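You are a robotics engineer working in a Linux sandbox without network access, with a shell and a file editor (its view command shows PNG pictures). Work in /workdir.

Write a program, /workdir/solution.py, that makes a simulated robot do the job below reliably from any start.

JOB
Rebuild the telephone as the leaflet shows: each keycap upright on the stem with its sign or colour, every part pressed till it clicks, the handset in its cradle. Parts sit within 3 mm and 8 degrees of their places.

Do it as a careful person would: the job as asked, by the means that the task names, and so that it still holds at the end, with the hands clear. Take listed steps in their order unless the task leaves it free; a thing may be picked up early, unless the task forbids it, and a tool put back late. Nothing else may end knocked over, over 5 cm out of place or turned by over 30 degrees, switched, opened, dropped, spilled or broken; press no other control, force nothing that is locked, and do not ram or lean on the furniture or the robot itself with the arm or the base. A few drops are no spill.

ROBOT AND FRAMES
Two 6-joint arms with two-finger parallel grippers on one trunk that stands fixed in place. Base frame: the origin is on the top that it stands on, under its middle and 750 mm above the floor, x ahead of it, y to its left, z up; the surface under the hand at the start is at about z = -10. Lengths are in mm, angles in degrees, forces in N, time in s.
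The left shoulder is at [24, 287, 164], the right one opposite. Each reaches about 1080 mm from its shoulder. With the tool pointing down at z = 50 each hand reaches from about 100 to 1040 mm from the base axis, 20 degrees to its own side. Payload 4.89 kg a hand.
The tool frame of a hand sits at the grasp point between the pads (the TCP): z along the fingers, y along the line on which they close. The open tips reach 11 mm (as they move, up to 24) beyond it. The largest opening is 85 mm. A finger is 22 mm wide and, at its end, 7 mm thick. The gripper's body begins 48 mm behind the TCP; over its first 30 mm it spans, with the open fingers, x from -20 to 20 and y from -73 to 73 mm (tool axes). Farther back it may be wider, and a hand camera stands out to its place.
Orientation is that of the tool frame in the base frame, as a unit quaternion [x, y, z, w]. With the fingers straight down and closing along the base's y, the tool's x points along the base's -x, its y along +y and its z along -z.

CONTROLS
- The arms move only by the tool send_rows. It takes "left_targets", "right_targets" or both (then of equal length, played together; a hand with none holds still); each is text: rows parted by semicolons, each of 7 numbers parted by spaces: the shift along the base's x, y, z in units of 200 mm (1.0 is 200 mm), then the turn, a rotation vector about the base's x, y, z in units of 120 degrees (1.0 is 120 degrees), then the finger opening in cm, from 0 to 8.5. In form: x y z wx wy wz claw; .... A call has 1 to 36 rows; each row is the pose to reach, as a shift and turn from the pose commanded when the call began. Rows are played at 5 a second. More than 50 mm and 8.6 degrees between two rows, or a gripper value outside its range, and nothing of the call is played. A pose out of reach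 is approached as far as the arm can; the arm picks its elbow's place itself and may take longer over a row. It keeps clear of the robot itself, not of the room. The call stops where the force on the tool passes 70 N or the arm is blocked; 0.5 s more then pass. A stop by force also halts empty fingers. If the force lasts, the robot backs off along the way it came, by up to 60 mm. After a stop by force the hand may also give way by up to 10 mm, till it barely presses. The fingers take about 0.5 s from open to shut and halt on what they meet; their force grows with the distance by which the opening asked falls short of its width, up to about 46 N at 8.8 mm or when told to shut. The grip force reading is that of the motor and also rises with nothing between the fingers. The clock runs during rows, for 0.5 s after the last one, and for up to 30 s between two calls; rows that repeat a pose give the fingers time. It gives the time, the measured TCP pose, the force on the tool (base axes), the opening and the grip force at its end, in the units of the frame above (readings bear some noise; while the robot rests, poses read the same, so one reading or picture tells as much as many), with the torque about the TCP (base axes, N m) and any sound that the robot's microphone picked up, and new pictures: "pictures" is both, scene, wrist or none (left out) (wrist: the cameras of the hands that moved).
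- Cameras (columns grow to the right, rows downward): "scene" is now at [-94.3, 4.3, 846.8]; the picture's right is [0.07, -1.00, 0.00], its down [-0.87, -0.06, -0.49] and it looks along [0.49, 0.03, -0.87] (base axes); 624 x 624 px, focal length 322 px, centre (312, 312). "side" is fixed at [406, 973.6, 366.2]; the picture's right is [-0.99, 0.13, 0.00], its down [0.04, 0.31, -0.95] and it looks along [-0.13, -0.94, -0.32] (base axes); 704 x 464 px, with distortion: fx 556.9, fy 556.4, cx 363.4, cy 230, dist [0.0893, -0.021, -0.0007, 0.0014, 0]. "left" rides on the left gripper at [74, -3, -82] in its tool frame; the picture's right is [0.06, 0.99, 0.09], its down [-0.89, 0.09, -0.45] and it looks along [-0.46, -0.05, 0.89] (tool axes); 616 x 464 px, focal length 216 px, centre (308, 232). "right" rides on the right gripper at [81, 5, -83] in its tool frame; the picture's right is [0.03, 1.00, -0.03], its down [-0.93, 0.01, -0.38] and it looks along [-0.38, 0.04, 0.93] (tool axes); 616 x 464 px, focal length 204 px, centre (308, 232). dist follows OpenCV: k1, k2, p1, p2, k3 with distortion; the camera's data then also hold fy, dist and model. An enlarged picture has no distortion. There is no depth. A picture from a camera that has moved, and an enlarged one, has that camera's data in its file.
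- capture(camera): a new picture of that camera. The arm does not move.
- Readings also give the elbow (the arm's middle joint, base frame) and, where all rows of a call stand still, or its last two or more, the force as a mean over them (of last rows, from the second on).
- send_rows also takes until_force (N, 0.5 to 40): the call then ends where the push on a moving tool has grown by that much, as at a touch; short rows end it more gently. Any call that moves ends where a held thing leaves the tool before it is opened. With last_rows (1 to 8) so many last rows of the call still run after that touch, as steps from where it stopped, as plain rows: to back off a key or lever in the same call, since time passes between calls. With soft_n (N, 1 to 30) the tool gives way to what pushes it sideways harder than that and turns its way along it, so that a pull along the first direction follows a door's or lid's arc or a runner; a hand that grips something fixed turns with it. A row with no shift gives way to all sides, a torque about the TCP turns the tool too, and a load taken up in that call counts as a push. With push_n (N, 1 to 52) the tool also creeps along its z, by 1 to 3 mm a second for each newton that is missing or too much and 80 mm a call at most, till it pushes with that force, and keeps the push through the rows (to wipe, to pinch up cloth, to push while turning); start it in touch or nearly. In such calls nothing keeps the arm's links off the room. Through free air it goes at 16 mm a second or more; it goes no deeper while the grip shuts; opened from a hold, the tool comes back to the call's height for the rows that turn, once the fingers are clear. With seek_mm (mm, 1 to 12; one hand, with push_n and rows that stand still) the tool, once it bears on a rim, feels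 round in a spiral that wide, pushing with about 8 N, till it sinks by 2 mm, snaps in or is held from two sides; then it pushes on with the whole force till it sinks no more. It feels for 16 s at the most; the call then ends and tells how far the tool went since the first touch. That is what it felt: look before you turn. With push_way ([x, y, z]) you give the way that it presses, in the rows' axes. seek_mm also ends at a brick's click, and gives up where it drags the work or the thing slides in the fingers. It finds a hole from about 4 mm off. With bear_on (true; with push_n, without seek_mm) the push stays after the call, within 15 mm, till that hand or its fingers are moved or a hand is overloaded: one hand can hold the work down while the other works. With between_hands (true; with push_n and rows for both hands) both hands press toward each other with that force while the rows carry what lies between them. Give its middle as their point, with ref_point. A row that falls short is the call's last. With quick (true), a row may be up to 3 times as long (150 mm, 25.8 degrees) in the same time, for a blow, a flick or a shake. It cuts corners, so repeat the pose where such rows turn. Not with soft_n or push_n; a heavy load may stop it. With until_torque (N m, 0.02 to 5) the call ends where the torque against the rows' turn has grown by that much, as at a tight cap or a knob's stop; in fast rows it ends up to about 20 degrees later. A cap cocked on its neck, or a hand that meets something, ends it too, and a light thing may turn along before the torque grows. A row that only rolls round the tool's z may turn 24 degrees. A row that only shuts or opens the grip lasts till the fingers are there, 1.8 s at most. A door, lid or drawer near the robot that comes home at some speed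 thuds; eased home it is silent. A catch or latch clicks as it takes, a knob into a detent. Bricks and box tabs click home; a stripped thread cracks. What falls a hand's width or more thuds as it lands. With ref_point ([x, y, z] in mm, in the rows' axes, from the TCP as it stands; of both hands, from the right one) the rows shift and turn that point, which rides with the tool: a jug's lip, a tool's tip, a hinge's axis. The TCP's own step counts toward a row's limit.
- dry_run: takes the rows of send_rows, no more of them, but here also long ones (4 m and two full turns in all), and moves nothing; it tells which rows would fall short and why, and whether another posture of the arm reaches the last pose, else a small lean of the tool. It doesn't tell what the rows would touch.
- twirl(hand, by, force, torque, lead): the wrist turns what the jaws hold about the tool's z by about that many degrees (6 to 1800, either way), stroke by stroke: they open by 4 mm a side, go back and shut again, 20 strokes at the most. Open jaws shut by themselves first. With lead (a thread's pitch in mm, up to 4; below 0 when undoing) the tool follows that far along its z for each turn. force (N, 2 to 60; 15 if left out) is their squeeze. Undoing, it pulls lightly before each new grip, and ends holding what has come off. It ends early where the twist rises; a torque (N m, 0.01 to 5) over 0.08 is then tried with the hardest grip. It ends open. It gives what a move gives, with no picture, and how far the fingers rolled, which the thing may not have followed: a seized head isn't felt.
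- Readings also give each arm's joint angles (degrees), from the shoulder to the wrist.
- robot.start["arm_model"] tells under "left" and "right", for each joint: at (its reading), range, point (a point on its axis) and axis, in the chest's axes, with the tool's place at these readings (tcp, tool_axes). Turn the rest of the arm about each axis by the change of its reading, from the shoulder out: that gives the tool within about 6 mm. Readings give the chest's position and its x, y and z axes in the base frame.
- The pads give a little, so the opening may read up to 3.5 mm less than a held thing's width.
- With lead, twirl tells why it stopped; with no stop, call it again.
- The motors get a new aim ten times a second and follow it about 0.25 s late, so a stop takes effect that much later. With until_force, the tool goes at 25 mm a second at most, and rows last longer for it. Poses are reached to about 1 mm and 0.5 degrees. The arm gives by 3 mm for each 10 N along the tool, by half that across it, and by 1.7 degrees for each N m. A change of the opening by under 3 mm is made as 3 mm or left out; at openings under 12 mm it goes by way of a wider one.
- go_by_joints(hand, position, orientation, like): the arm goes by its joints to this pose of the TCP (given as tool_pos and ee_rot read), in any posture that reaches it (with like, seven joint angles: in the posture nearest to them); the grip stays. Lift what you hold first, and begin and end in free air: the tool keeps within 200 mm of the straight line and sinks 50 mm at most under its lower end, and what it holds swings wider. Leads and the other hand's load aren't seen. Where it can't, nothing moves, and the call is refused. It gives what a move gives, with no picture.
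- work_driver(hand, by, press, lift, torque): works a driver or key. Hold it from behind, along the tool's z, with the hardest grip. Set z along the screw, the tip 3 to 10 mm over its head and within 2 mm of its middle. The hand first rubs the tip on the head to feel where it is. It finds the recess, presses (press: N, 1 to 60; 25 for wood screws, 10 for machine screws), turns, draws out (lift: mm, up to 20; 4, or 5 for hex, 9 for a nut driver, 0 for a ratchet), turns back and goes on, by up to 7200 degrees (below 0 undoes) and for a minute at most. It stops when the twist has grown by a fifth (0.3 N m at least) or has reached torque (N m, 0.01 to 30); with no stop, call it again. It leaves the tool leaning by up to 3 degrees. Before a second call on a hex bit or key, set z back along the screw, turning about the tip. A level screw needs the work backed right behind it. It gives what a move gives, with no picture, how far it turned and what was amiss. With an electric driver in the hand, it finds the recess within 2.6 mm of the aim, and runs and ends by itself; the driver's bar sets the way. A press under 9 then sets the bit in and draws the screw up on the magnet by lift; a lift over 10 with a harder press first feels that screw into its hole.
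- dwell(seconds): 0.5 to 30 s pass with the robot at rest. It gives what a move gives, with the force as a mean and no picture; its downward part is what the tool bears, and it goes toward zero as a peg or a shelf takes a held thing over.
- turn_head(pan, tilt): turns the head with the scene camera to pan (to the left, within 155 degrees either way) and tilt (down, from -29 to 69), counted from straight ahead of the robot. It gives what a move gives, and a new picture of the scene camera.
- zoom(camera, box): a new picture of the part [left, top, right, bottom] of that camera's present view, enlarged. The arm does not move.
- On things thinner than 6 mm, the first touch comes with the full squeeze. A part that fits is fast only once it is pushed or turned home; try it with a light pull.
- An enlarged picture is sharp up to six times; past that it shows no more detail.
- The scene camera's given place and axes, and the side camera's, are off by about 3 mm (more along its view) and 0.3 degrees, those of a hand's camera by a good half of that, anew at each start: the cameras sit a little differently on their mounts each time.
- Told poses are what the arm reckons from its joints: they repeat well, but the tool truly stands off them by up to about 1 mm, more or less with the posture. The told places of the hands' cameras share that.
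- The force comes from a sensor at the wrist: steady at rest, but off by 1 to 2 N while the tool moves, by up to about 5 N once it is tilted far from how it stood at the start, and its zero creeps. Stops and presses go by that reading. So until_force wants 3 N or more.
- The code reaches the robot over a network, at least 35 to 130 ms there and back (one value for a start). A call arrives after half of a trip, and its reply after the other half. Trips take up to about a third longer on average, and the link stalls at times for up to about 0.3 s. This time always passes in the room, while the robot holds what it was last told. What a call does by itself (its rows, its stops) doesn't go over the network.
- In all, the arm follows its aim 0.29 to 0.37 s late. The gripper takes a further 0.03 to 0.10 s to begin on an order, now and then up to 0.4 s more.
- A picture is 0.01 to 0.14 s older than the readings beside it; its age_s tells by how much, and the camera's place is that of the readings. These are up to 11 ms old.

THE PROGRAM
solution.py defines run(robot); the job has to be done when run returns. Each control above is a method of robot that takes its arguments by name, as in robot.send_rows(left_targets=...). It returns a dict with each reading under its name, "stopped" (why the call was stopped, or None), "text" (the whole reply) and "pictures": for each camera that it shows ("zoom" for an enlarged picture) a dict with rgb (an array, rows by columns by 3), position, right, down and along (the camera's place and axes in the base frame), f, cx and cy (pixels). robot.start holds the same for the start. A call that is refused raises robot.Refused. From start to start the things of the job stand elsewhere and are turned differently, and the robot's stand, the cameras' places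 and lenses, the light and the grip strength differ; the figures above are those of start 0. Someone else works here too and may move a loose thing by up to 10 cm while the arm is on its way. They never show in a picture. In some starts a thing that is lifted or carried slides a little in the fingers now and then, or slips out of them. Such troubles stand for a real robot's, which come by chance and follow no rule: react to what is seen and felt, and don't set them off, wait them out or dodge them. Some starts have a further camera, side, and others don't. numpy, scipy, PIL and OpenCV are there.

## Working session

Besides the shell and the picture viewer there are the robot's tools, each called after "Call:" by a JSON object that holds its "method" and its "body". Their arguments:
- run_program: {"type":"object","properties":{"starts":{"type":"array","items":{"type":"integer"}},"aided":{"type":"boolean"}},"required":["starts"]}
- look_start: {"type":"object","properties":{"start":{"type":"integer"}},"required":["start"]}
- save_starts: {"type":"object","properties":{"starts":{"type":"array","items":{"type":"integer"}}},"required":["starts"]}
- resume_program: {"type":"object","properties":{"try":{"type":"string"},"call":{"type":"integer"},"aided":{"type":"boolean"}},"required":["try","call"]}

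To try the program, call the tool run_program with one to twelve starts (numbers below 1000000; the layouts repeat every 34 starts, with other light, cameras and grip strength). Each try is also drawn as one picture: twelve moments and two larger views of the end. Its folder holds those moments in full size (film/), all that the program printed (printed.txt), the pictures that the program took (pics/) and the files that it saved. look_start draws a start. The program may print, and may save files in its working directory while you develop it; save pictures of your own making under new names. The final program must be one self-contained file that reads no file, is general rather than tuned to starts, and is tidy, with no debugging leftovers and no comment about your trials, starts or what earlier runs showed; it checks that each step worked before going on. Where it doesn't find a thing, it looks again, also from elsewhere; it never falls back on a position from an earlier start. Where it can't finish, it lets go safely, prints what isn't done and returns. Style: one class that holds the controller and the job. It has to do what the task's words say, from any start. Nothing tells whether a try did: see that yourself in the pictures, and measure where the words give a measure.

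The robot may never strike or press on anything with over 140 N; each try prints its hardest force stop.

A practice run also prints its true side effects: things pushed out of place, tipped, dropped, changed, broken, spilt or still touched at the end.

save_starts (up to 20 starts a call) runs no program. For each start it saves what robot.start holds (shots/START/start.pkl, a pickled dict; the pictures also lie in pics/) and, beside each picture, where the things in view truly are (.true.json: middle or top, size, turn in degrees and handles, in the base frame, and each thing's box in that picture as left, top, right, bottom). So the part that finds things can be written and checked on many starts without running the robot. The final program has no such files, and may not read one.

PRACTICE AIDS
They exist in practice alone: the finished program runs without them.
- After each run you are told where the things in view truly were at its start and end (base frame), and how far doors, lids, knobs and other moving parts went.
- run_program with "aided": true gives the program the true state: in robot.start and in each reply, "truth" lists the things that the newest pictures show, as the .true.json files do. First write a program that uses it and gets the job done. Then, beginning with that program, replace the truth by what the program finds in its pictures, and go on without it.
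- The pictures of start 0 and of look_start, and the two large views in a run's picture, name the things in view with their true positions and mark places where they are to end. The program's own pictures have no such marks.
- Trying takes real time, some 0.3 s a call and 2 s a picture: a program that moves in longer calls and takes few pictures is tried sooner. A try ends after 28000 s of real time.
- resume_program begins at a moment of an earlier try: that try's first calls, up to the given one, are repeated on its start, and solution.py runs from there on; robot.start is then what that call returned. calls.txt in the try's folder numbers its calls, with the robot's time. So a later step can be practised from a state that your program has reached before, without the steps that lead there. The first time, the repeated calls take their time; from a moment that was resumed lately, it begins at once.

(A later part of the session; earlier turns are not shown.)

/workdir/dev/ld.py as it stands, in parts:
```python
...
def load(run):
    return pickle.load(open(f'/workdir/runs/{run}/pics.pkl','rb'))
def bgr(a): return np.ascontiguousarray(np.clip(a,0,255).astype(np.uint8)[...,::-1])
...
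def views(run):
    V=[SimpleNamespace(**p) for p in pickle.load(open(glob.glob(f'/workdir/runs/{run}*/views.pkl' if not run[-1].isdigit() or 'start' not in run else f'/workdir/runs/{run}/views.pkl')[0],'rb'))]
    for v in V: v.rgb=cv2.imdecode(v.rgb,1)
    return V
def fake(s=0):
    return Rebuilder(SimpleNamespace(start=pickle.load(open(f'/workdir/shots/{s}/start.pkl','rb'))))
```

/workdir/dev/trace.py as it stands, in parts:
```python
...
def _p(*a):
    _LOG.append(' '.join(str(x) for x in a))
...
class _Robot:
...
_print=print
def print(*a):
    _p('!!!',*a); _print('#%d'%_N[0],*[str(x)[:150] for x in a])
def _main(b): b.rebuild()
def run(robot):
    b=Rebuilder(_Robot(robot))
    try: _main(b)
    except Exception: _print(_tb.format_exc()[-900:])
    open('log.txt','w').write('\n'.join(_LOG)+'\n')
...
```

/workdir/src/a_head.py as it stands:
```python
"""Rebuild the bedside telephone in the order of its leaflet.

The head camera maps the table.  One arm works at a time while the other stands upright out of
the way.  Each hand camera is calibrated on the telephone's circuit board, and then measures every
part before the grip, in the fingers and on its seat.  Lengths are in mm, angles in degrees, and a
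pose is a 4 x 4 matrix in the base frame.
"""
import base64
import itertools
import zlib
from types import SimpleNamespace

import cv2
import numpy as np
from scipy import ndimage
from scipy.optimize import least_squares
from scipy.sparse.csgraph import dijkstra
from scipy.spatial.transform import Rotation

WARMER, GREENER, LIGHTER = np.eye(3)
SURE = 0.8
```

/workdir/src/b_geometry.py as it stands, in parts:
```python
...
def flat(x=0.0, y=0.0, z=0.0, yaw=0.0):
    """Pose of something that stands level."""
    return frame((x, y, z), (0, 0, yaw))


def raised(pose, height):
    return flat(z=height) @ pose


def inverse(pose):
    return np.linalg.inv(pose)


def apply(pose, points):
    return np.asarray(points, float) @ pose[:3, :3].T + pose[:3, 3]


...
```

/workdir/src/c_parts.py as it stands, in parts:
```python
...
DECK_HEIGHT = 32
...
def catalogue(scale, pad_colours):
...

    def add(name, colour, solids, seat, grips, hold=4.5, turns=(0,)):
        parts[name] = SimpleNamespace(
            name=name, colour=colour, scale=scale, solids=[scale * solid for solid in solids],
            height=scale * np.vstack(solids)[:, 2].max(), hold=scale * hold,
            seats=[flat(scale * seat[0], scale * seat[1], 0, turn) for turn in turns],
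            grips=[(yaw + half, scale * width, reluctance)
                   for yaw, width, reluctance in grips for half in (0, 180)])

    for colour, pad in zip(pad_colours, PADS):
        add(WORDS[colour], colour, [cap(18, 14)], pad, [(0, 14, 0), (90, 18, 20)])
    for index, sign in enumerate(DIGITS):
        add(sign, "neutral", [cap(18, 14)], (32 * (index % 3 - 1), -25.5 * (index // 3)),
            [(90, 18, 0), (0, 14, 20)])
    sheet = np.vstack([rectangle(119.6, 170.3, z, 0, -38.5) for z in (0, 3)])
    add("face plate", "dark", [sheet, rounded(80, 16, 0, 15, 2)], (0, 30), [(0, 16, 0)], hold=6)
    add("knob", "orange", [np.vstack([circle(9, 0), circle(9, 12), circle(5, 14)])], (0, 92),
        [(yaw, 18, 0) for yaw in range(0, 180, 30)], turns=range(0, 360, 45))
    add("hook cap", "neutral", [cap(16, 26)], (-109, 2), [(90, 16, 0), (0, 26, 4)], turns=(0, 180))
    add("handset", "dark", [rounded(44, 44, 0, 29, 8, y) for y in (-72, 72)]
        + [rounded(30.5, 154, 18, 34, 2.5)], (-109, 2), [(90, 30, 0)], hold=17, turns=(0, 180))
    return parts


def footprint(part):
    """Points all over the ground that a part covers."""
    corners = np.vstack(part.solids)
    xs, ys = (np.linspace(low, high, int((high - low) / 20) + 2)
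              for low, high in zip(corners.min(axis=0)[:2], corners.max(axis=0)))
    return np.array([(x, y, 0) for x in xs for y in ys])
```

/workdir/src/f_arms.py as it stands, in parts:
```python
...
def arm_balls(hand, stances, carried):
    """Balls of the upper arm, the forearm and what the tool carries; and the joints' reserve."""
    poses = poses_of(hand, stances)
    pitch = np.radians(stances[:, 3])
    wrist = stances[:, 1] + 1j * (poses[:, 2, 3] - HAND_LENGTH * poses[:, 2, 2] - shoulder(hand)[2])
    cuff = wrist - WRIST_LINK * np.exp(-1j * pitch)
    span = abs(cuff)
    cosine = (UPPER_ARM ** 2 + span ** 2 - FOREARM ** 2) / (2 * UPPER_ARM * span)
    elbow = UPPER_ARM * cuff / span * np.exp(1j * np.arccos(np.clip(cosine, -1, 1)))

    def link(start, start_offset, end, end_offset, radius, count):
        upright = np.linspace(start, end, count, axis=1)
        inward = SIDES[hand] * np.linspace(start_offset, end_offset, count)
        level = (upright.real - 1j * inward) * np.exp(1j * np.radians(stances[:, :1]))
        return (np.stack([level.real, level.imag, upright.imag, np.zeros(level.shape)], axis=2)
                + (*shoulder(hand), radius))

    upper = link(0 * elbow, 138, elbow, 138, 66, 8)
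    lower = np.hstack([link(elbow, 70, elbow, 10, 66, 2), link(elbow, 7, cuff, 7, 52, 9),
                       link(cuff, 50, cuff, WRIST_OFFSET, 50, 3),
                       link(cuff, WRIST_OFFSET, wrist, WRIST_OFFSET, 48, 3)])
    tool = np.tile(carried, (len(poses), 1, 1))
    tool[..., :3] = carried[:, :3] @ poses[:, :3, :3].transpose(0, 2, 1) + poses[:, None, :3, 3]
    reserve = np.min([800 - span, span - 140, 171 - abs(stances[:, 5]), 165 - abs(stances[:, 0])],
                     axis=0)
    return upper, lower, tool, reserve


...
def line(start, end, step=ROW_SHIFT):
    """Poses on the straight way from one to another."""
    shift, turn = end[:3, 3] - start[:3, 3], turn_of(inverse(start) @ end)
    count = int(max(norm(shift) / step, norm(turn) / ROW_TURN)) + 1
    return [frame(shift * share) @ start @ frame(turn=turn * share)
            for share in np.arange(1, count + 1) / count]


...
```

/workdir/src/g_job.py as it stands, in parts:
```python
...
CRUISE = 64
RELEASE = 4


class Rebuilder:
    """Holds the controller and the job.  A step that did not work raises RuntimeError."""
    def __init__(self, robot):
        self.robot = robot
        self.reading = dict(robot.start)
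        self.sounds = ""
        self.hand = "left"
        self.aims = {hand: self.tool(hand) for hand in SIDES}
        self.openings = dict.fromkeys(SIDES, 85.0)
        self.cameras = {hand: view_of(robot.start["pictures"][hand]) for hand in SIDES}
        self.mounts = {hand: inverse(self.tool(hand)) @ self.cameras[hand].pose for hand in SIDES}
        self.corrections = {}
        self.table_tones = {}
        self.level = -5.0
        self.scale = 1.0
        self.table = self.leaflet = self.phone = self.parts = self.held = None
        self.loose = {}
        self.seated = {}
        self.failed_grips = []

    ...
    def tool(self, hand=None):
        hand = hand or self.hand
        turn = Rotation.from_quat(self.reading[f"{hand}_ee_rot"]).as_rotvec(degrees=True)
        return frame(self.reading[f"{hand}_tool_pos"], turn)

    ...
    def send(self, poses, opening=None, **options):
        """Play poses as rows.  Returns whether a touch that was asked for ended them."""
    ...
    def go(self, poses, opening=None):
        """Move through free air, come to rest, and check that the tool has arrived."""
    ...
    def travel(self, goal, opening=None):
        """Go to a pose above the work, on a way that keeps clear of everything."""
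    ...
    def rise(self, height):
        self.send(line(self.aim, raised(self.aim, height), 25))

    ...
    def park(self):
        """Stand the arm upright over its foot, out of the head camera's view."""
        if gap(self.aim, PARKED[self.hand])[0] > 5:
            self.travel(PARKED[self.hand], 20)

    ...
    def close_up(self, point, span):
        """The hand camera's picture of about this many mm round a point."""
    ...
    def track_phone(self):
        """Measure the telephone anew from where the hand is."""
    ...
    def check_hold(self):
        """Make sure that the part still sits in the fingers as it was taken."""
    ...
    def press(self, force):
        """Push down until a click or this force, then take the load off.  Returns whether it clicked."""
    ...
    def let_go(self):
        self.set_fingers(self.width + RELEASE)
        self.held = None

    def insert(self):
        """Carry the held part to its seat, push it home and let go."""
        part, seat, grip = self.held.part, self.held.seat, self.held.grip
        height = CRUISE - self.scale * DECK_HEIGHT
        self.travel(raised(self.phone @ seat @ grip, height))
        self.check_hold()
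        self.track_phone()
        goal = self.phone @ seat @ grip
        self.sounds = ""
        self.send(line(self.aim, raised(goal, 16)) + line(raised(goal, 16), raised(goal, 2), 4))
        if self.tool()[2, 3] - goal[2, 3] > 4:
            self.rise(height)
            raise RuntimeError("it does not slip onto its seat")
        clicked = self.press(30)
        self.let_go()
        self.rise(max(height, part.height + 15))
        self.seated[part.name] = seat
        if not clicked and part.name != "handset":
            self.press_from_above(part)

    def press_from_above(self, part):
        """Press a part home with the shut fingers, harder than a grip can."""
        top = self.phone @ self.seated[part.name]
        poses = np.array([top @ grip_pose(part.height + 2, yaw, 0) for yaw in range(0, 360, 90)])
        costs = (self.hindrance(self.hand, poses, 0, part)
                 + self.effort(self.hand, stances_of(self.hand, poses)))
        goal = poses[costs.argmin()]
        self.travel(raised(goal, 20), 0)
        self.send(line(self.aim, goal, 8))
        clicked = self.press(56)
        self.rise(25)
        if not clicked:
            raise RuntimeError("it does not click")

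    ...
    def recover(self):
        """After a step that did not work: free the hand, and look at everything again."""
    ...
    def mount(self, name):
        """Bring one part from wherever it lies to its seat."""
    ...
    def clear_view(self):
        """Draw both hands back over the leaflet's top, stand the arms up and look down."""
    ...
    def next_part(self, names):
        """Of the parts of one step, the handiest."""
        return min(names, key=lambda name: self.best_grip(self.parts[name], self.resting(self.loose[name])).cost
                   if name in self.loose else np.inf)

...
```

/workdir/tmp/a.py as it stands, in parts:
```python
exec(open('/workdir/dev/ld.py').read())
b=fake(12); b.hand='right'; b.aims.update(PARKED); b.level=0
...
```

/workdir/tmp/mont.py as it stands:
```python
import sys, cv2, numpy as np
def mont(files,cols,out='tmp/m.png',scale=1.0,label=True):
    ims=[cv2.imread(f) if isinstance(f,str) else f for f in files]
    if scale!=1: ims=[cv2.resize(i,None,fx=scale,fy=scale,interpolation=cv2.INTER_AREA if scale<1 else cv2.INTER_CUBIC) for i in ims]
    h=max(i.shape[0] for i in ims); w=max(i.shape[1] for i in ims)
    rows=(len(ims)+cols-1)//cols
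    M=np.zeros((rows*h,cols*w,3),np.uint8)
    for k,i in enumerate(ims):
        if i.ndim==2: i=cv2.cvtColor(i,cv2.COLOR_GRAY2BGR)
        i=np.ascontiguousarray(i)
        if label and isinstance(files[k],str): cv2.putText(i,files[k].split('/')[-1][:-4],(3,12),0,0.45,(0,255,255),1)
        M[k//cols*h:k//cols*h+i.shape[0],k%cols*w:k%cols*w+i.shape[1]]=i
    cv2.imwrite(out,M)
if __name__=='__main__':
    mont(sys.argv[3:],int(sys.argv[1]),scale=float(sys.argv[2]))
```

View /workdir/start0/pics/000_scene.png

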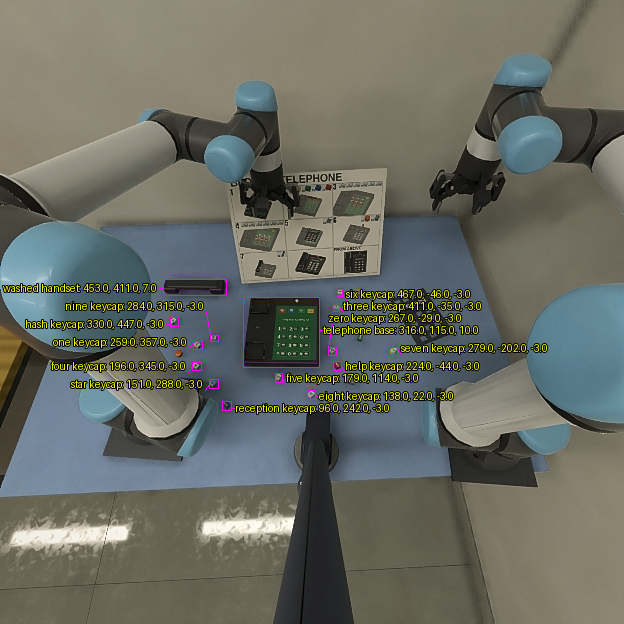

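```bash
cd /workdir && head -12 runs/010*/log.txt | cut -c1-1500; grep -n "survey" runs/010*/log.txt | cut -c1-1200; grep -c "set_down" runs/010*/log.txt; grep "< approach" runs/010*/log.txt
```

```text
      #1 t=1.5 l n=4 [479.5, -24.6, 400.0] F [0.0, -0.4, 0.5] w 19.7   
      #2 t=2.8 r n=3 [480.1, -560.6, 400.1] F [0.1, 0.9, -0.4] w 20.5   
  > park
      #3 t=7.3 l n=19 [-73.9, 175.7, 704.9] F [-0.1, -0.5, 0.3] w 19.7   
  > park
      #4 t=13.0 r n=25 [-73.9, -175.0, 705.0] F [-0.5, 0.6, 0.2] w 20.5   
  > survey
  > park
  < survey phone (307.5 -176.5 27.0|-89.2) s 1.016 missing [] {'face plate': '(282.1 -621.2 -5.0|172.0)', 'HELP': '(118.2 -6.3 -5.0|-142.8)', 'handset': '(296.7 206.3 -5.0|89.7)', 'hook cap': '(126.7 80.9 -5.0|-143.4)', 'DESK': '(89.4 -139.8 -5.0|109.4)', 'MAID': '(138.1 141.3 -5.0|-136.5)', 'FOOD': '(234.0 -349.0 -5.0|-64.4)', 'knob': '(368.6 -392.6 -5.0|-116.6)', '*': '(428.5 117.7 -5.0|-170.5)', '#': '(51.9 -284.1 -5.0|138.5)', '1': '(425.9 -571.4 -5.0|86.5)', '4': '(208.9 4.6 -5.0|18.4)', '9': '(410.0 -451.1 -5.0|121.3)', '3': '(381.4 -272.9 -5.0|54.6)', '6': '(199.9 -401.1 -5.0|173.0)', '0': '(462.0 -329.4 -5.0|110.4)', '8': '(150.8 -264.1 -5.0|109.8)', '2': '(459.7 -11.9 -5.0|166.0)', '5': '(279.5 60.8 -5.0|132.0)', '7': '(129.2 -174.0 -5.0|-57.5)'}
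  > mount DESK
  > approach DESK
  > calibrate_camera
7:  > survey
9:  < survey phone (307.5 -176.5 27.0|-89.2) s 1.016 missing [] {'face plate': '(282.1 -621.2 -5.0|172.0)', 'HELP': '(118.2 -6.3 -5.0|-142.8)', 'handset': '(296.7 206.3 -5.0|89.7)', 'hook cap': '(126.7 80.9 -5.0|-143.4)', 'DESK': '(89.4 -139.8 -5.0|109.4)', 'MAID': '(138.1 141.3 -5.0|-136.5)', 'FOOD': '(234.0 -349.0 -5.0|-64.4)', 'knob': '(368.6 -392.6 -5.0|-116.6)', '*': '(428.5 117.7 -5.0|-170.5)', '#': '(51.9 -284.1 -5.0|138.5)', '1': '(425.9 -571.4 -5.0|86.5)', '4': '(208.9 4.6 -5.0|18.4)', '9': '(410.0 -451.1 -5.0|121.3)', '3': '(381.4 -272.9 -5.0|54.6)', '6': '(199.9 -401.1 -5.0|173.0)', '0': '(462.0 -329.4 -5.0|110.4)', '8': '(150.8 -264.1 -5.0|109.8)', '2': '(459.7 -11.9 -5.0|166.0)', '5': '(279.5 60.8 -5.0|132.0)', '7': '(129.2 -174.0 -5.0|-57.5)'}
6
  < approach right w 14.2 lean -0 cost 4.7 direct True
  < approach right w 14.2 lean -0 cost 3.8 direct True
  < approach right w 14.2 lean 15 cost 15.3 direct True
  < approach right w 14.2 lean 30 cost 29.7 direct True
  < approach right w 18.2 lean 15 cost 33.9 direct True
  < approach right w 18.2 lean -0 cost 2.7 direct True
  < approach right w 18.2 lean -0 cost 4.3 direct True
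  < approach right w 18.2 lean -0 cost 4.6 direct True
  < approach right w 18.2 lean -0 cost 11.4 direct True
  < approach right w 18.2 lean -0 cost 11.2 direct True
  < approach right w 14.2 lean -30 cost 57.3 direct True
  < approach right w 18.2 lean -0 cost 3.1 direct True
  < approach right w 14.2 lean -0 cost 22.0 direct True
  < approach right w 18.2 lean -0 cost 3.7 direct True
  < approach right w 18.2 lean -0 cost 1.2 direct True
  < approach right w 18.2 lean -0 cost 2.4 direct True
  < approach right w 18.2 lean -0 cost 7.3 direct True
  < approach right w 18.2 lean 30 cost 67.8 direct False
  < approach right w 18.2 lean -15 cost 32.8 direct True
  < approach right w 14.2 lean 45 cost 91.3 direct False
```

View /workdir/runs/010_start12/film.png

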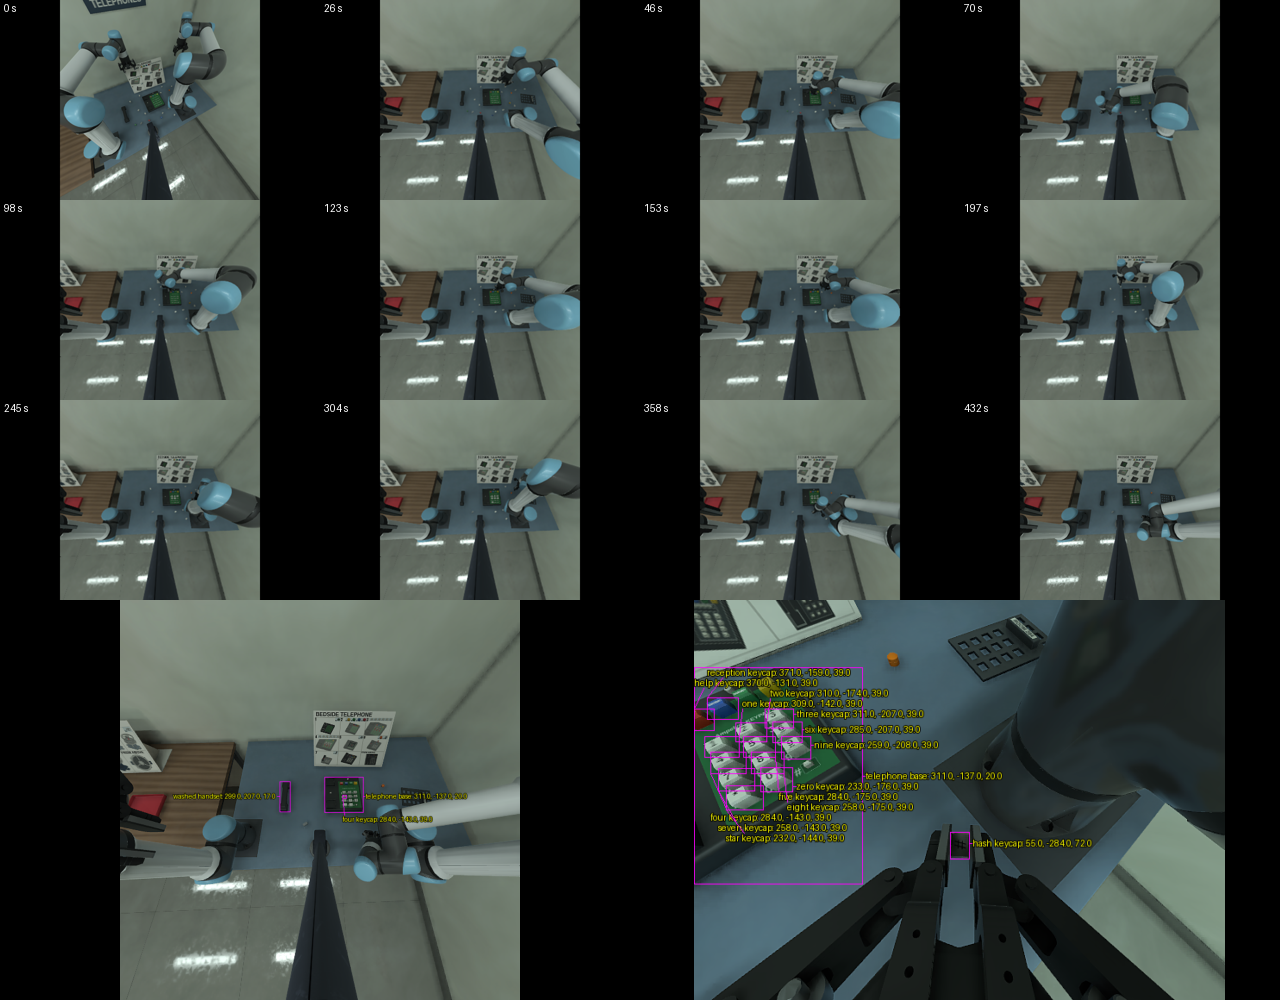

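```bash
cd /workdir && python - <<'E'
import re
def sub(f,a,b):
    s=open(f).read(); assert s.count(a)==1,(f,a,s.count(a)); open(f,'w').write(s.replace(a,b))
open('dev/sub.py','w').write('''def sub(f,a,b):
    f='/workdir/'+f
    s=open(f).read(); assert s.count(a)==1,(f,a[:80],s.count(a)); open(f,'w').write(s.replace(a,b))
def redef(f,name,new):
    """replace a function or method by name"""
    import ast
    f='/workdir/'+f; s=open(f).read(); L=s.split('\\n')
    n,=[n for n in ast.walk(ast.parse(s)) if isinstance(n,ast.FunctionDef) and n.name==name]
    L[n.lineno-1:n.end_lineno+(not new)]=new.strip('\\n').split('\\n') if new else []
    open(f,'w').write('\\n'.join(L))
G='src/g_job.py'; F='src/f_arms.py'; E='src/e_finding.py'; D='src/d_vision.py'; C='src/c_parts.py'; B='src/b_geometry.py'; A='src/a_head.py'
''')
exec(open('dev/sub.py').read())
sub(F,'''    reserve = np.min([800 - span, span - 140, 171 - abs(stances[:, 5]), 165 - abs(stances[:, 0])],
                     axis=0)''','''    reserve = np.min([800 - span, span - 140, stances[:, 1] - 60, 171 - abs(stances[:, 5]),
                      165 - abs(stances[:, 0])], axis=0)''')
sub(G,"self.table = self.leaflet = self.phone = self.parts = self.held = None","self.table = self.leaflet = self.phone = self.pad_colours = self.parts = self.held = None")
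redef(G,'rebuild','''
    def work(self):
        """Mount the parts step by step, and take stock anew after each setback."""
        setbacks, name, in_doubt = Counter(), "telephone", True
        for step in STEPS:
            while missing := [part for part in step if part not in self.seated]:
                try:
                    if in_doubt:
                        self.recover()
                    name = self.next_part(missing)
                    self.mount(name)
                    self.failed_grips.clear()
                    in_doubt = False
                except (RuntimeError, self.robot.Refused) as setback:
                    print(f"{name}: {setback}")
                    setbacks[name] += 1
                    in_doubt = True
                    if setbacks[name] > PATIENCE:
                        return

    def rebuild(self):
        self.clear_view()
        self.work()
        self.park()
''')
sub(G,"RELEASE = 4\n","RELEASE = 4\nPATIENCE = 2\n")
sub(A,"import zlib\n","import zlib\nfrom collections import Counter\n")
redef(G,'insert','''
    def insert(self):
        """Carry the held part to its seat, push it home and let go."""
        part, seat, grip = self.held.part, self.held.seat, self.held.grip
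        height = CRUISE - self.scale * DECK_HEIGHT
        aside = flat(*-part.aside * grip[:2, 0])
        self.travel(raised(self.phone @ seat @ aside @ grip, height))
        self.check_hold()
        self.track_phone()
        goal = self.phone @ seat @ grip
        if part.aside:
            self.travel(raised(goal, height))
        self.sounds = ""
        self.send(line(self.aim, raised(goal, 16)) + line(raised(goal, 16), raised(goal, 2), 4))
        if self.tool()[2, 3] - goal[2, 3] > 4:
            self.rise(height)
            raise RuntimeError("it does not slip onto its seat")
        clicked = self.press(30)
        self.let_go()
        self.rise(max(height, part.height + 15))
        if not clicked and part.name != "handset":
            self.press_from_above(part, seat)
        self.seated[part.name] = seat
''')
sub(G,"def press_from_above(self, part):","def press_from_above(self, part, seat):")
sub(G,"top = self.phone @ self.seated[part.name]","top = self.phone @ seat")
sub(C,"def add(name, colour, solids, seat, grips, hold=4.5, turns=(0,)):","def add(name, colour, solids, seat, grips, hold=4.5, turns=(0,), aside=0):")
sub(C,"hold=scale * hold,","hold=scale * hold, aside=aside,")
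sub(C,"[(0, 16, 0)], hold=6)","[(0, 16, 0)], hold=6,\n        aside=80)")
sub(C,"turns=range(0, 360, 45))","turns=range(0, 360, 45), aside=20)")
sub(C,"[(90, 16, 0), (0, 26, 4)], turns=(0, 180))","[(90, 16, 0), (0, 26, 4)], turns=(0, 180),\n        aside=20)")
sub('dev/trace.py','''    _p('!!!',*a); _print''','''    _dump(); _p('!!!',*a); _print''')
sub('dev/trace.py','''def _main(b): b.rebuild()
def run(robot):
    b=Rebuilder(_Robot(robot))
    try: _main(b)
    except Exception: _print(_tb.format_exc()[-900:])''','''_B=[]
def _dump():
    _pickle.dump({k:v for k,v in _B[0].__dict__.items() if k not in('robot','cameras')}|{'reading':{k:v for k,v in _B[0].reading.items() if k!='pictures'},'truth':dict(_TRUTH)},open('state%d.pkl'%_N[0],'wb'))
def _main(b): b.rebuild()
def run(robot):
    b=Rebuilder(_Robot(robot)); _B.append(b)
    try: _main(b)
    except Exception: _dump(); _print(_tb.format_exc()[-600:])''')
open('dev/ld.py','a').write('''
def state(run,n):
    b=fake(int(run.split('start')[1])%34); b.__dict__.update(pickle.load(open(f'/workdir/runs/{run}/state{n}.pkl','rb'))); return b
''')
open('dev/last4.py','w').write('''
STEPS=STEPS[3:]
def _extra(s,part,pose,tag):
    s._in=tag; s.close_up(apply(pose,(0,0,part.height)),1.2*np.ptp(footprint(part))+30)
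_r0=Rebuilder.rise
def _rise(s,h):
    if s.held and s._in=='pick': _extra(s,s.held.part,s.tool()@inverse(s.held.grip),'gripped')
    _r0(s,h)
Rebuilder.rise=_rise
_c0=Rebuilder.check_hold
def _ch(s):
    _c0(s); _extra(s,s.held.part,s.tool()@inverse(s.held.grip),'carried'); _extra(s,s.held.part,raised(s.phone@s.held.seat,-8),'stem')
Rebuilder.check_hold=_ch
_i0=Rebuilder.insert
def _ins(s):
    h=s.held; _i0(s); _extra(s,h.part,s.phone@h.seat,'seated')
Rebuilder.insert=_ins
''')
E
./build.sh dev/trace.py dev/last4.py
```

```text
(no output)
```

Call:
{"method": "run_program", "body": {"starts": [12,0,5], "aided": true}}

```text
start 12: the program ran to its end; ended at 239 s after 208 calls; force stops 0; side effects: tel handset is still touched; picture: runs/011_start12/film.png
truly, at the start (base frame, mm): telephone base middle [312.0, -139.0, 20.0], turned -89.0 degrees; washed handset middle [299.0, 207.0, 17.0], turned 90.0 degrees; one keycap middle [430.0, -573.0, 6.0], turned 87.0 degrees; two keycap middle [463.0, -12.0, 6.0], turned 166.0 degrees; three keycap middle [385.0, -273.0, 6.0], turned 55.0 degrees; four keycap middle [212.0, 4.0, 6.0], turned 19.0 degrees; five keycap middle [283.0, 61.0, 6.0], turned 131.0 degrees; six keycap middle [203.0, -402.0, 6.0], turned 174.0 degrees; seven keycap middle [132.0, -174.0, 6.0], turned -57.0 degrees; eight keycap middle [154.0, -264.0, 6.0], turned 110.0 degrees; nine keycap middle [414.0, -452.0, 6.0], turned 121.0 degrees; star keycap middle [432.0, 118.0, 6.0], turned -170.0 degrees; zero keycap middle [466.0, -330.0, 6.0], turned -70.0 degrees; hash keycap middle [55.0, -284.0, 6.0], turned 138.0 degrees; help keycap middle [121.0, -7.0, 6.0], turned -144.0 degrees; reception keycap middle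 [92.0, -140.0, 6.0], turned 110.0 degrees
truly, at the end (base frame, mm): telephone base middle [312.0, -139.0, 20.0], turned -89.0 degrees; washed handset middle [-74.0, -177.0, 677.0], turned 179.0 degrees; one keycap middle [430.0, -573.0, 6.0], turned 87.0 degrees; two keycap middle [463.0, -12.0, 6.0], turned 166.0 degrees; three keycap middle [385.0, -273.0, 6.0], turned 55.0 degrees; four keycap middle [212.0, 4.0, 6.0], turned 19.0 degrees; five keycap middle [283.0, 61.0, 6.0], turned 131.0 degrees; six keycap middle [203.0, -402.0, 6.0], turned 174.0 degrees; seven keycap middle [132.0, -174.0, 6.0], turned -57.0 degrees; eight keycap middle [154.0, -264.0, 6.0], turned 110.0 degrees; nine keycap middle [414.0, -452.0, 6.0], turned 121.0 degrees; star keycap middle [432.0, 118.0, 6.0], turned -170.0 degrees; zero keycap middle [466.0, -330.0, 6.0], turned -70.0 degrees; hash keycap middle [55.0, -284.0, 6.0], turned 138.0 degrees; help keycap middle [121.0, -7.0, 6.0], turned -144.0 degrees; reception keycap middle [92.0, -140.0, 6.0], turned 110.0 degrees
#37 face plate: the fingers did not close on it squarely
#92 knob: it does not slip onto its seat
#110 knob: it does not slip onto its seat
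#157 handset: the fingers did not close on it squarely
#182 handset: the fingers did not close on it squarely
#207 handset: the fingers did not close on it squarely
seated 3 t=239 real=201 cpu=23

start 0: the program ran to its end; ended at 127 s after 106 calls; force stops 0; side effects: none; picture: runs/011_start0/film.png
truly, at the start (base frame, mm): telephone base middle [316.0, 115.0, 10.0], turned -87.0 degrees; washed handset middle [453.0, 411.0, 7.0], turned -177.0 degrees; one keycap middle [259.0, 357.0, -3.0], turned 57.0 degrees; two keycap middle [171.0, 416.0, -3.0], turned -175.0 degrees; three keycap middle [411.0, -35.0, -3.0], turned -83.0 degrees; four keycap middle [196.0, 345.0, -3.0], turned 63.0 degrees; five keycap middle [179.0, 114.0, -3.0], turned -23.0 degrees; six keycap middle [467.0, -46.0, -3.0], turned -5.0 degrees; seven keycap middle [279.0, -202.0, -3.0], turned 145.0 degrees; eight keycap middle [138.0, 22.0, -3.0], turned -39.0 degrees; nine keycap middle [284.0, 315.0, -3.0], turned -89.0 degrees; star keycap middle [151.0, 288.0, -3.0], turned 52.0 degrees; zero keycap middle [267.0, -29.0, -3.0], turned -37.0 degrees; hash keycap middle [330.0, 447.0, -3.0], turned 140.0 degrees; help keycap middle [224.0, -44.0, -3.0], turned -146.0 degrees; reception keycap middle [96.0, 242.0, -3.0], turned -123.0 degrees
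truly, at the end (base frame, mm): telephone base middle [316.0, 115.0, 10.0], turned -87.0 degrees; washed handset middle [453.0, 411.0, 7.0], turned -177.0 degrees; one keycap middle [259.0, 357.0, -3.0], turned 57.0 degrees; two keycap middle [171.0, 416.0, -3.0], turned -175.0 degrees; three keycap middle [411.0, -35.0, -3.0], turned -83.0 degrees; four keycap middle [196.0, 345.0, -3.0], turned 63.0 degrees; five keycap middle [179.0, 114.0, -3.0], turned -23.0 degrees; six keycap middle [467.0, -46.0, -3.0], turned -5.0 degrees; seven keycap middle [279.0, -202.0, -3.0], turned 145.0 degrees; eight keycap middle [138.0, 22.0, -3.0], turned -39.0 degrees; nine keycap middle [284.0, 315.0, -3.0], turned -89.0 degrees; star keycap middle [151.0, 288.0, -3.0], turned 52.0 degrees; zero keycap middle [267.0, -29.0, -3.0], turned -37.0 degrees; hash keycap middle [330.0, 447.0, -3.0], turned 140.0 degrees; help keycap middle [224.0, -44.0, -3.0], turned -146.0 degrees; reception keycap middle [96.0, 242.0, -3.0], turned -123.0 degrees
#68 hook cap: it does not slip onto its seat
#86 hook cap: it does not slip onto its seat
#105 hook cap: it does not slip onto its seat
seated 1 t=127 real=98 cpu=8

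start 5: the program ran to its end; ended at 130 s after 101 calls; force stops 0; side effects: tel hook is still touched; picture: runs/011_start5/film.png
truly, at the start (base frame, mm): telephone base middle [285.0, 81.0, 14.0], turned -103.0 degrees; washed handset middle [421.0, 350.0, 11.0], turned -10.0 degrees; one keycap middle [32.0, -156.0, 1.0], turned 167.0 degrees; two keycap middle [285.0, 434.0, 1.0], turned -4.0 degrees; three keycap middle [400.0, 528.0, 1.0], turned 89.0 degrees; four keycap middle [19.0, -77.0, 1.0], turned 130.0 degrees; five keycap middle [190.0, -164.0, 1.0], turned -40.0 degrees; six keycap middle [369.0, -127.0, 1.0], turned -177.0 degrees; seven keycap middle [319.0, -75.0, 1.0], turned -134.0 degrees; eight keycap middle [120.0, 40.0, 1.0], turned -17.0 degrees; nine keycap middle [243.0, 361.0, 1.0], turned 13.0 degrees; star keycap middle [156.0, -60.0, 1.0], turned -73.0 degrees; zero keycap middle [246.0, 244.0, 1.0], turned -100.0 degrees; hash keycap middle [252.0, 295.0, 1.0], turned -40.0 degrees; help keycap middle [243.0, -190.0, 1.0], turned -159.0 degrees; reception keycap middle [323.0, 269.0, 1.0], turned -39.0 degrees
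truly, at the end (base frame, mm): telephone base middle [285.0, 81.0, 14.0], turned -103.0 degrees; washed handset middle [421.0, 350.0, 11.0], turned -10.0 degrees; one keycap middle [32.0, -156.0, 1.0], turned 167.0 degrees; two keycap middle [285.0, 434.0, 1.0], turned -4.0 degrees; three keycap middle [400.0, 528.0, 1.0], turned 89.0 degrees; four keycap middle [19.0, -77.0, 1.0], turned 130.0 degrees; five keycap middle [190.0, -164.0, 1.0], turned -40.0 degrees; six keycap middle [369.0, -127.0, 1.0], turned -177.0 degrees; seven keycap middle [319.0, -75.0, 1.0], turned -134.0 degrees; eight keycap middle [120.0, 40.0, 1.0], turned -17.0 degrees; nine keycap middle [243.0, 361.0, 1.0], turned 13.0 degrees; star keycap middle [156.0, -60.0, 1.0], turned -73.0 degrees; zero keycap middle [246.0, 244.0, 1.0], turned -100.0 degrees; hash keycap middle [252.0, 295.0, 1.0], turned -40.0 degrees; help keycap middle [243.0, -190.0, 1.0], turned -159.0 degrees; reception keycap middle [323.0, 269.0, 1.0], turned -39.0 degrees
#67 hook cap: it does not slip onto its seat
#85 hook cap: it does not slip onto its seat
#100 hook cap: the telephone is not where it was
seated 1 t=130 real=100 cpu=7
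```

```bash
cd /workdir && grep -v "pic \|> track\|> check\|> park" runs/011_start12/log.txt | sed -n '22,135p' | cut -c1-130 | sed 's/^ *//'
```

```text
fit_outline (309.3 -179.6 24.2|-90.4) d(1.2 2.3 -2.8|-1.2) 0.57
calibrate [-1.94 -0.52  2.87] [0.03 0.2  0.1 ] phone (310.7 -176.5 31.2|-89.1) s 1.0109 level -1.15
#33 t=39.4 r n=16 [282.1, -620.8, 92.0] F [0.6, 1.2, 0.1] w 28.4   
fit_outline (285.2 -620.6 -1.2|172.0) d(-3.0 -1.0 0.0|-0.1) 0.89
fit_outline (285.5 -620.4 -1.2|172.0) d(-0.3 -0.2 0.0|-0.0) 1.00
< approach right w 16.2 lean -0 cost 4.3 direct True
> pick
#35 t=41.5 r n=6 [285.4, -620.0, 28.8] F [0.2, 0.3, 0.5] w 28.4   
#36 t=42.8 r n=2 [285.4, -619.9, 28.8] F [0.0, 0.4, 0.3] w 0.0   
#37 t=44.2 r n=2 [285.4, -619.9, 28.8] F [-0.1, 0.4, 0.8] w 28.1   
!!! face plate: the fingers did not close on it squarely
> recover
#38 t=45.6 r n=3 [285.3, -620.1, 92.2] F [-0.1, 0.5, 0.1] w 28.1   
> survey
#39 t=51.5 r n=26 [-74.6, -175.1, 705.3] F [0.1, 0.4, -0.3] w 20.0   
< survey phone (305.6 -175.7 30.8|-89.2) s 1.011 missing [] {'handset': '(293.2 205.4 -1.2|89.9)', 'hook cap': '(125.7 80.6 -1.2
> mount face plate
> approach face plate
#58 t=63.5 r n=29 [242.3, -708.4, 92.3] F [-0.3, 0.6, 0.5] w 28.1   
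fit_outline (246.2 -710.7 -1.2|172.0) d(-4.7 1.6 0.0|-0.1) 0.79
fit_outline (246.6 -710.7 -1.2|172.1) d(-0.4 -0.0 0.0|0.0) 1.00
< approach right w 16.2 lean -0 cost 4.9 direct True
> pick
#60 t=65.6 r n=6 [246.4, -711.3, 28.6] F [-0.3, 0.6, 0.3] w 28.1   
#61 t=66.9 r n=2 [246.4, -711.2, 28.7] F [-0.3, 1.0, 0.5] w 15.9   
#63 t=68.3 r n=3 [246.3, -710.6, 93.4] F [-0.6, 0.8, -0.8] w 15.9   
< pick held (-0.1 0.0 29.9|-0.0)
> insert
#64 t=73.1 r n=20 [334.3, -95.1, 92.3] F [0.2, 0.5, -0.7] w 15.9   
fit_outline (310.2 -176.7 30.8|-89.1) d(1.1 4.6 0.0|0.1) 0.70
#68 t=74.9 r n=4 [340.8, -176.1, 92.4] F [0.1, 0.6, -0.2] w 15.9   
#69 t=76.6 r n=5 [340.6, -176.1, 62.6] F [0.2, 1.0, -0.8] w 15.9   
> press 30
#70 t=78.1 r n=4 [341.5, -176.0, 62.1] F [-4.7, 0.0, 29.9] w 15.9   
#71 t=79.0 r n=1 [340.9, -175.8, 62.3] F [0.3, 0.1, 3.2] w 15.9   
#72 t=80.8 r n=2 [340.9, -175.7, 62.3] F [-0.2, 0.4, 0.0] w 20.0   
#73 t=81.8 r n=2 [340.7, -176.0, 93.1] F [-0.1, 0.0, -0.3] w 20.0   
> press_from_above face plate
#74 t=83.2 r n=3 [340.7, -176.1, 91.9] F [-0.1, 0.8, -0.4] w 0.0   
#75 t=84.5 r n=3 [341.0, -176.2, 74.2] F [-2.9, -0.7, 9.7] w 0.0   
> press 56
#76 t=86.4 r n=6 [340.8, -176.4, 72.8] F [-14.4, -5.3, 51.4] w 0.0 snap  
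#77 t=87.3 r n=1 [341.1, -176.3, 73.0] F [-0.7, 0.2, 3.9] w 0.0   
#78 t=88.4 r n=2 [340.5, -176.2, 97.6] F [0.1, 0.8, 0.5] w 0.0   
> mount knob
> approach knob
#80 t=92.1 r n=8 [366.5, -390.5, 90.5] F [-0.2, 0.8, 0.1] w 30.0   
fit_outline (371.9 -393.6 -1.2|-156.7) d(-4.1 4.5 0.0|2.4) 0.88
< approach right w 18.2 lean -0 cost 2.1 direct True
> pick
#82 t=94.7 r n=6 [372.0, -393.8, 27.1] F [0.0, -0.1, -0.4] w 30.0   
#83 t=96.0 r n=2 [372.0, -393.8, 27.1] F [0.2, 0.5, 0.2] w 18.1   
#85 t=97.4 r n=3 [371.5, -393.6, 91.8] F [-0.6, 0.2, -0.5] w 18.1   
< pick held (-0.1 -0.0 28.3|30.0)
> insert
#86 t=99.9 r n=9 [407.9, -156.0, 90.7] F [-0.4, 0.4, 0.1] w 18.1   
fit_outline (309.5 -176.4 30.8|-88.9) d(-0.3 -0.7 0.0|0.1) 0.93
#90 t=101.6 r n=3 [402.1, -174.5, 90.5] F [0.4, 1.1, 0.2] w 18.1   
#91 t=103.3 r n=5 [402.3, -175.2, 65.6] F [-3.0, -0.4, 11.9] w 18.1   
#92 t=104.4 r n=2 [402.4, -175.1, 92.7] F [0.3, 0.8, -0.4] w 18.1   
!!! knob: it does not slip onto its seat
> recover
> set_down
#93 t=107.3 r n=8 [470.3, -240.7, 90.5] F [-0.5, 0.2, 0.2] w 18.1   
#94 t=108.8 r n=4 [469.9, -240.0, 41.1] F [0.0, 1.0, -0.4] w 18.1   
#95 t=112.0 r n=11 [469.9, -240.1, 27.0] F [0.2, 0.2, 0.5] w 18.1  stopped in row 11 (right hand): the force on the tool cha
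#96 t=113.3 r n=2 [469.9, -240.1, 27.0] F [-0.3, 0.3, 0.3] w 21.9   
#97 t=114.6 r n=3 [469.9, -240.1, 91.5] F [-0.4, 0.3, -0.6] w 21.9   
> mount knob
> approach knob
#98 t=117.7 r n=6 [470.0, -240.2, 91.4] F [-0.1, 0.7, -0.6] w 30.0   
fit_outline (469.5 -239.3 -1.2|-113.7) d(0.5 -0.7 0.0|66.3) 0.79
< approach right w 18.2 lean -0 cost 1.0 direct True
> pick
#100 t=120.3 r n=6 [469.5, -239.1, 27.1] F [-0.2, 0.8, 0.6] w 30.0   
#101 t=121.6 r n=2 [469.5, -239.2, 27.2] F [-0.1, 0.6, 0.5] w 18.1   
#103 t=123.0 r n=3 [469.0, -239.2, 91.5] F [-0.3, 0.3, -1.0] w 18.1   
< pick held (-0.0 -0.0 28.4|-60.0)
> insert
#104 t=125.0 r n=6 [419.8, -164.4, 90.8] F [-0.4, -0.2, -0.5] w 18.1   
fit_outline (310.2 -176.5 30.8|-89.0) d(0.2 0.7 0.0|-0.1) 0.93
#108 t=126.6 r n=3 [403.9, -175.1, 90.6] F [-0.2, 0.9, 0.1] w 18.1   
#109 t=128.4 r n=5 [403.0, -175.1, 65.7] F [-3.7, -0.5, 12.4] w 18.1   
#110 t=129.5 r n=2 [403.2, -175.3, 92.9] F [-0.1, 0.2, -0.7] w 18.1   
!!! knob: it does not slip onto its seat
> recover
> set_down
#111 t=131.6 r n=4 [470.1, -180.3, 90.7] F [-0.4, 0.9, 0.2] w 18.1   
#112 t=133.1 r n=4 [469.7, -180.4, 41.7] F [-0.7, 0.8, -0.2] w 18.1   
#113 t=136.0 r n=11 [470.0, -179.9, 27.1] F [-0.3, 0.4, 2.5] w 18.1   
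#114 t=137.3 r n=2 [470.3, -180.0, 26.2] F [-0.4, 0.2, 0.1] w 21.9   
#115 t=138.6 r n=3 [470.0, -180.0, 90.3] F [-0.1, 0.6, -0.1] w 21.9   
> mount knob
> approach knob
#116 t=141.7 r n=6 [469.5, -179.9, 90.8] F [0.0, 0.9, 0.1] w 30.0   
fit_outline (470.3 -179.1 -1.2|-48.2) d(-0.9 0.3 0.0|41.8) 0.82
< approach right w 18.2 lean -0 cost 0.7 direct True
> pick
#118 t=144.5 r n=7 [470.4, -179.0, 27.4] F [-0.1, 1.1, 0.4] w 30.0   
#119 t=145.8 r n=2 [470.4, -179.0, 27.4] F [-0.1, 1.2, 0.2] w 18.1   
#121 t=147.2 r n=3 [470.0, -179.2, 91.5] F [0.2, 0.9, -0.3] w 18.1   
< pick held (0.2 -0.0 28.6|-120.0)
> insert
#122 t=148.8 r n=4 [423.0, -169.5, 91.1] F [0.8, 0.6, 0.0] w 18.1   
fit_outline (310.5 -177.0 30.8|-89.0) d(0.4 0.3 0.0|-0.0) 0.93
#126 t=150.4 r n=3 [403.7, -175.4, 90.9] F [0.1, 0.6, -0.6] w 18.1   
#127 t=152.1 r n=5 [403.9, -175.8, 61.2] F [1.8, 0.4, 0.0] w 18.1   
> press 30
#128 t=153.6 r n=4 [404.2, -175.8, 59.8] F [-3.0, -2.4, 24.3] w 18.1 snap  
#129 t=154.5 r n=1 [404.2, -175.8, 59.8] F [2.9, 0.4, 2.1] w 18.1   
#130 t=155.8 r n=2 [403.2, -175.6, 58.6] F [0.7, 0.3, 0.2] w 21.6   
#131 t=156.9 r n=2 [403.4, -175.5, 90.8] F [-0.6, 0.7, -0.2] w 21.6   
> mount hook cap
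> approach hook cap
```

```bash
cd /workdir && grep -v "pic \|> track\|> check\|> park" runs/011_start12/log.txt | sed -n '136,172p' | cut -c1-110 | sed 's/^ *//'; python - <<'E'
exec(open('/workdir/dev/ld.py').read())
import inspect; print(inspect.getsource(mont))
V=views('011_start12'); L=[(i,v) for i,v in enumerate(V) if v.tag in('gripped','carried','stem','seated')]
print([(i,v.tag) for i,v in L])
L=L[:4]+L[-8:]
mont([bgr(v.rgb*1.5) for i,v in L],4)
E
```

```text
#133 t=161.9 r n=20 [203.8, 48.7, 90.7] F [-0.4, 0.7, -0.4] w 38.9   
#134 t=164.0 r n=7 [128.3, 83.0, 90.5] F [-0.2, 0.7, 0.3] w 38.9   
fit_outline (129.7 80.8 -1.2|-143.7) d(-3.4 2.2 0.0|0.2) 0.74
#136 t=165.7 r n=4 [129.6, 81.1, 90.8] F [0.0, 1.0, 0.6] w 38.9   
fit_outline (129.9 80.7 -1.2|-143.6) d(-0.1 0.2 0.0|0.1) 0.70
< approach right w 26.3 lean -0 cost 18.5 direct True
> pick
#138 t=167.9 r n=6 [129.7, 80.8, 26.9] F [0.0, 0.8, -0.4] w 38.9   
#139 t=169.2 r n=2 [129.7, 80.8, 27.1] F [0.5, 1.0, 0.3] w 26.5   
#141 t=170.6 r n=3 [129.8, 80.6, 91.3] F [-0.2, 0.4, -0.7] w 26.5   
< pick held (0.1 0.0 28.3|180.0)
> insert
#142 t=175.1 r n=18 [310.3, -46.5, 90.5] F [-0.1, 0.6, -0.4] w 26.5   
fit_outline (310.3 -177.3 30.8|-89.1) d(0.4 -0.1 0.0|-0.0) 1.00
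#146 t=176.8 r n=3 [310.3, -67.5, 90.8] F [0.2, 0.8, -0.1] w 26.5   
#147 t=178.5 r n=5 [310.6, -66.5, 61.4] F [-0.2, 2.7, 0.8] w 26.5   
> press 30
#148 t=180.0 r n=4 [310.6, -66.5, 59.3] F [-4.8, 0.7, 22.3] w 26.5 snap  
#149 t=180.9 r n=1 [310.5, -66.5, 59.4] F [-0.3, 4.7, 2.5] w 26.5   
#150 t=182.6 r n=2 [310.5, -66.5, 59.4] F [0.0, 0.8, -0.2] w 30.8   
#151 t=183.7 r n=2 [310.6, -67.4, 90.4] F [0.0, 0.8, -0.9] w 30.8   
> mount handset
> approach handset
#153 t=187.3 r n=13 [292.8, 205.3, 103.4] F [0.0, 0.9, -0.2] w 42.9   
fit_outline (299.0 206.2 -1.2|89.9) d(0.9 -5.9 0.0|0.0) 0.49
< approach right w 30.3 lean -0 cost 1.9 direct True
> pick
#155 t=189.4 r n=6 [299.5, 206.3, 40.1] F [0.0, 0.7, 0.2] w 42.9   
#156 t=190.7 r n=2 [299.4, 206.2, 40.1] F [-0.2, 0.3, -0.4] w 32.4   
#157 t=192.0 r n=2 [299.4, 206.2, 40.0] F [-0.8, 0.8, -0.1] w 42.4   
!!! handset: the fingers did not close on it squarely
> recover
#158 t=193.3 r n=3 [299.3, 206.3, 91.4] F [-0.2, 0.2, 0.0] w 42.4   
> survey
#159 t=198.4 r n=22 [-74.3, -174.9, 705.4] F [0.1, 0.6, 0.0] w 19.7   
< survey phone (305.5 -177.3 30.3|-89.2) s 1.011 missing [] {'handset': '(294.7 205.0 -1.2|89.9)', 'FOOD': '
> mount handset
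def mont(files,cols,out='tmp/m.png',scale=1.0,label=True):
    ims=[cv2.imread(f) if isinstance(f,str) else f for f in files]
    if scale!=1: ims=[cv2.resize(i,None,fx=scale,fy=scale,interpolation=cv2.INTER_AREA if scale<1 else cv2.INTER_CUBIC) for i in ims]
    h=max(i.shape[0] for i in ims); w=max(i.shape[1] for i in ims)
    rows=(len(ims)+cols-1)//cols
    M=np.zeros((rows*h,cols*w,3),np.uint8)
    for k,i in enumerate(ims):
        if i.ndim==2: i=cv2.cvtColor(i,cv2.COLOR_GRAY2BGR)
        i=np.ascontiguousarray(i)
        if label and isinstance(files[k],str): cv2.putText(i,files[k].split('/')[-1][:-4],(3,12),0,0.45,(0,255,255),1)
        M[k//cols*h:k//cols*h+i.shape[0],k%cols*w:k%cols*w+i.shape[1]]=i
    cv2.imwrite(out,M)

[(7, 'gripped'), (8, 'carried'), (9, 'stem'), (11, 'seated'), (13, 'gripped'), (14, 'carried'), (15, 'stem'), (18, 'gripped'), (19, 'carried'), (20, 'stem'), (23, 'gripped'), (24, 'carried'), (25, 'stem'), (27, 'seated'), (30, 'gripped'), (31, 'carried'), (32, 'stem'), (34, 'seated')]
```

```bash
cd /workdir && python - <<'E'
exec(open('/workdir/dev/ld.py').read())
V=views('011_start12'); L=[V[i] for i in (7,8,10,11,23,24,25,27,30,31,32,34)]
mont([bgr(255*(v.rgb/255.)**0.6) for v in L],4,scale=0.6)
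E
```

```text
(no output)
```

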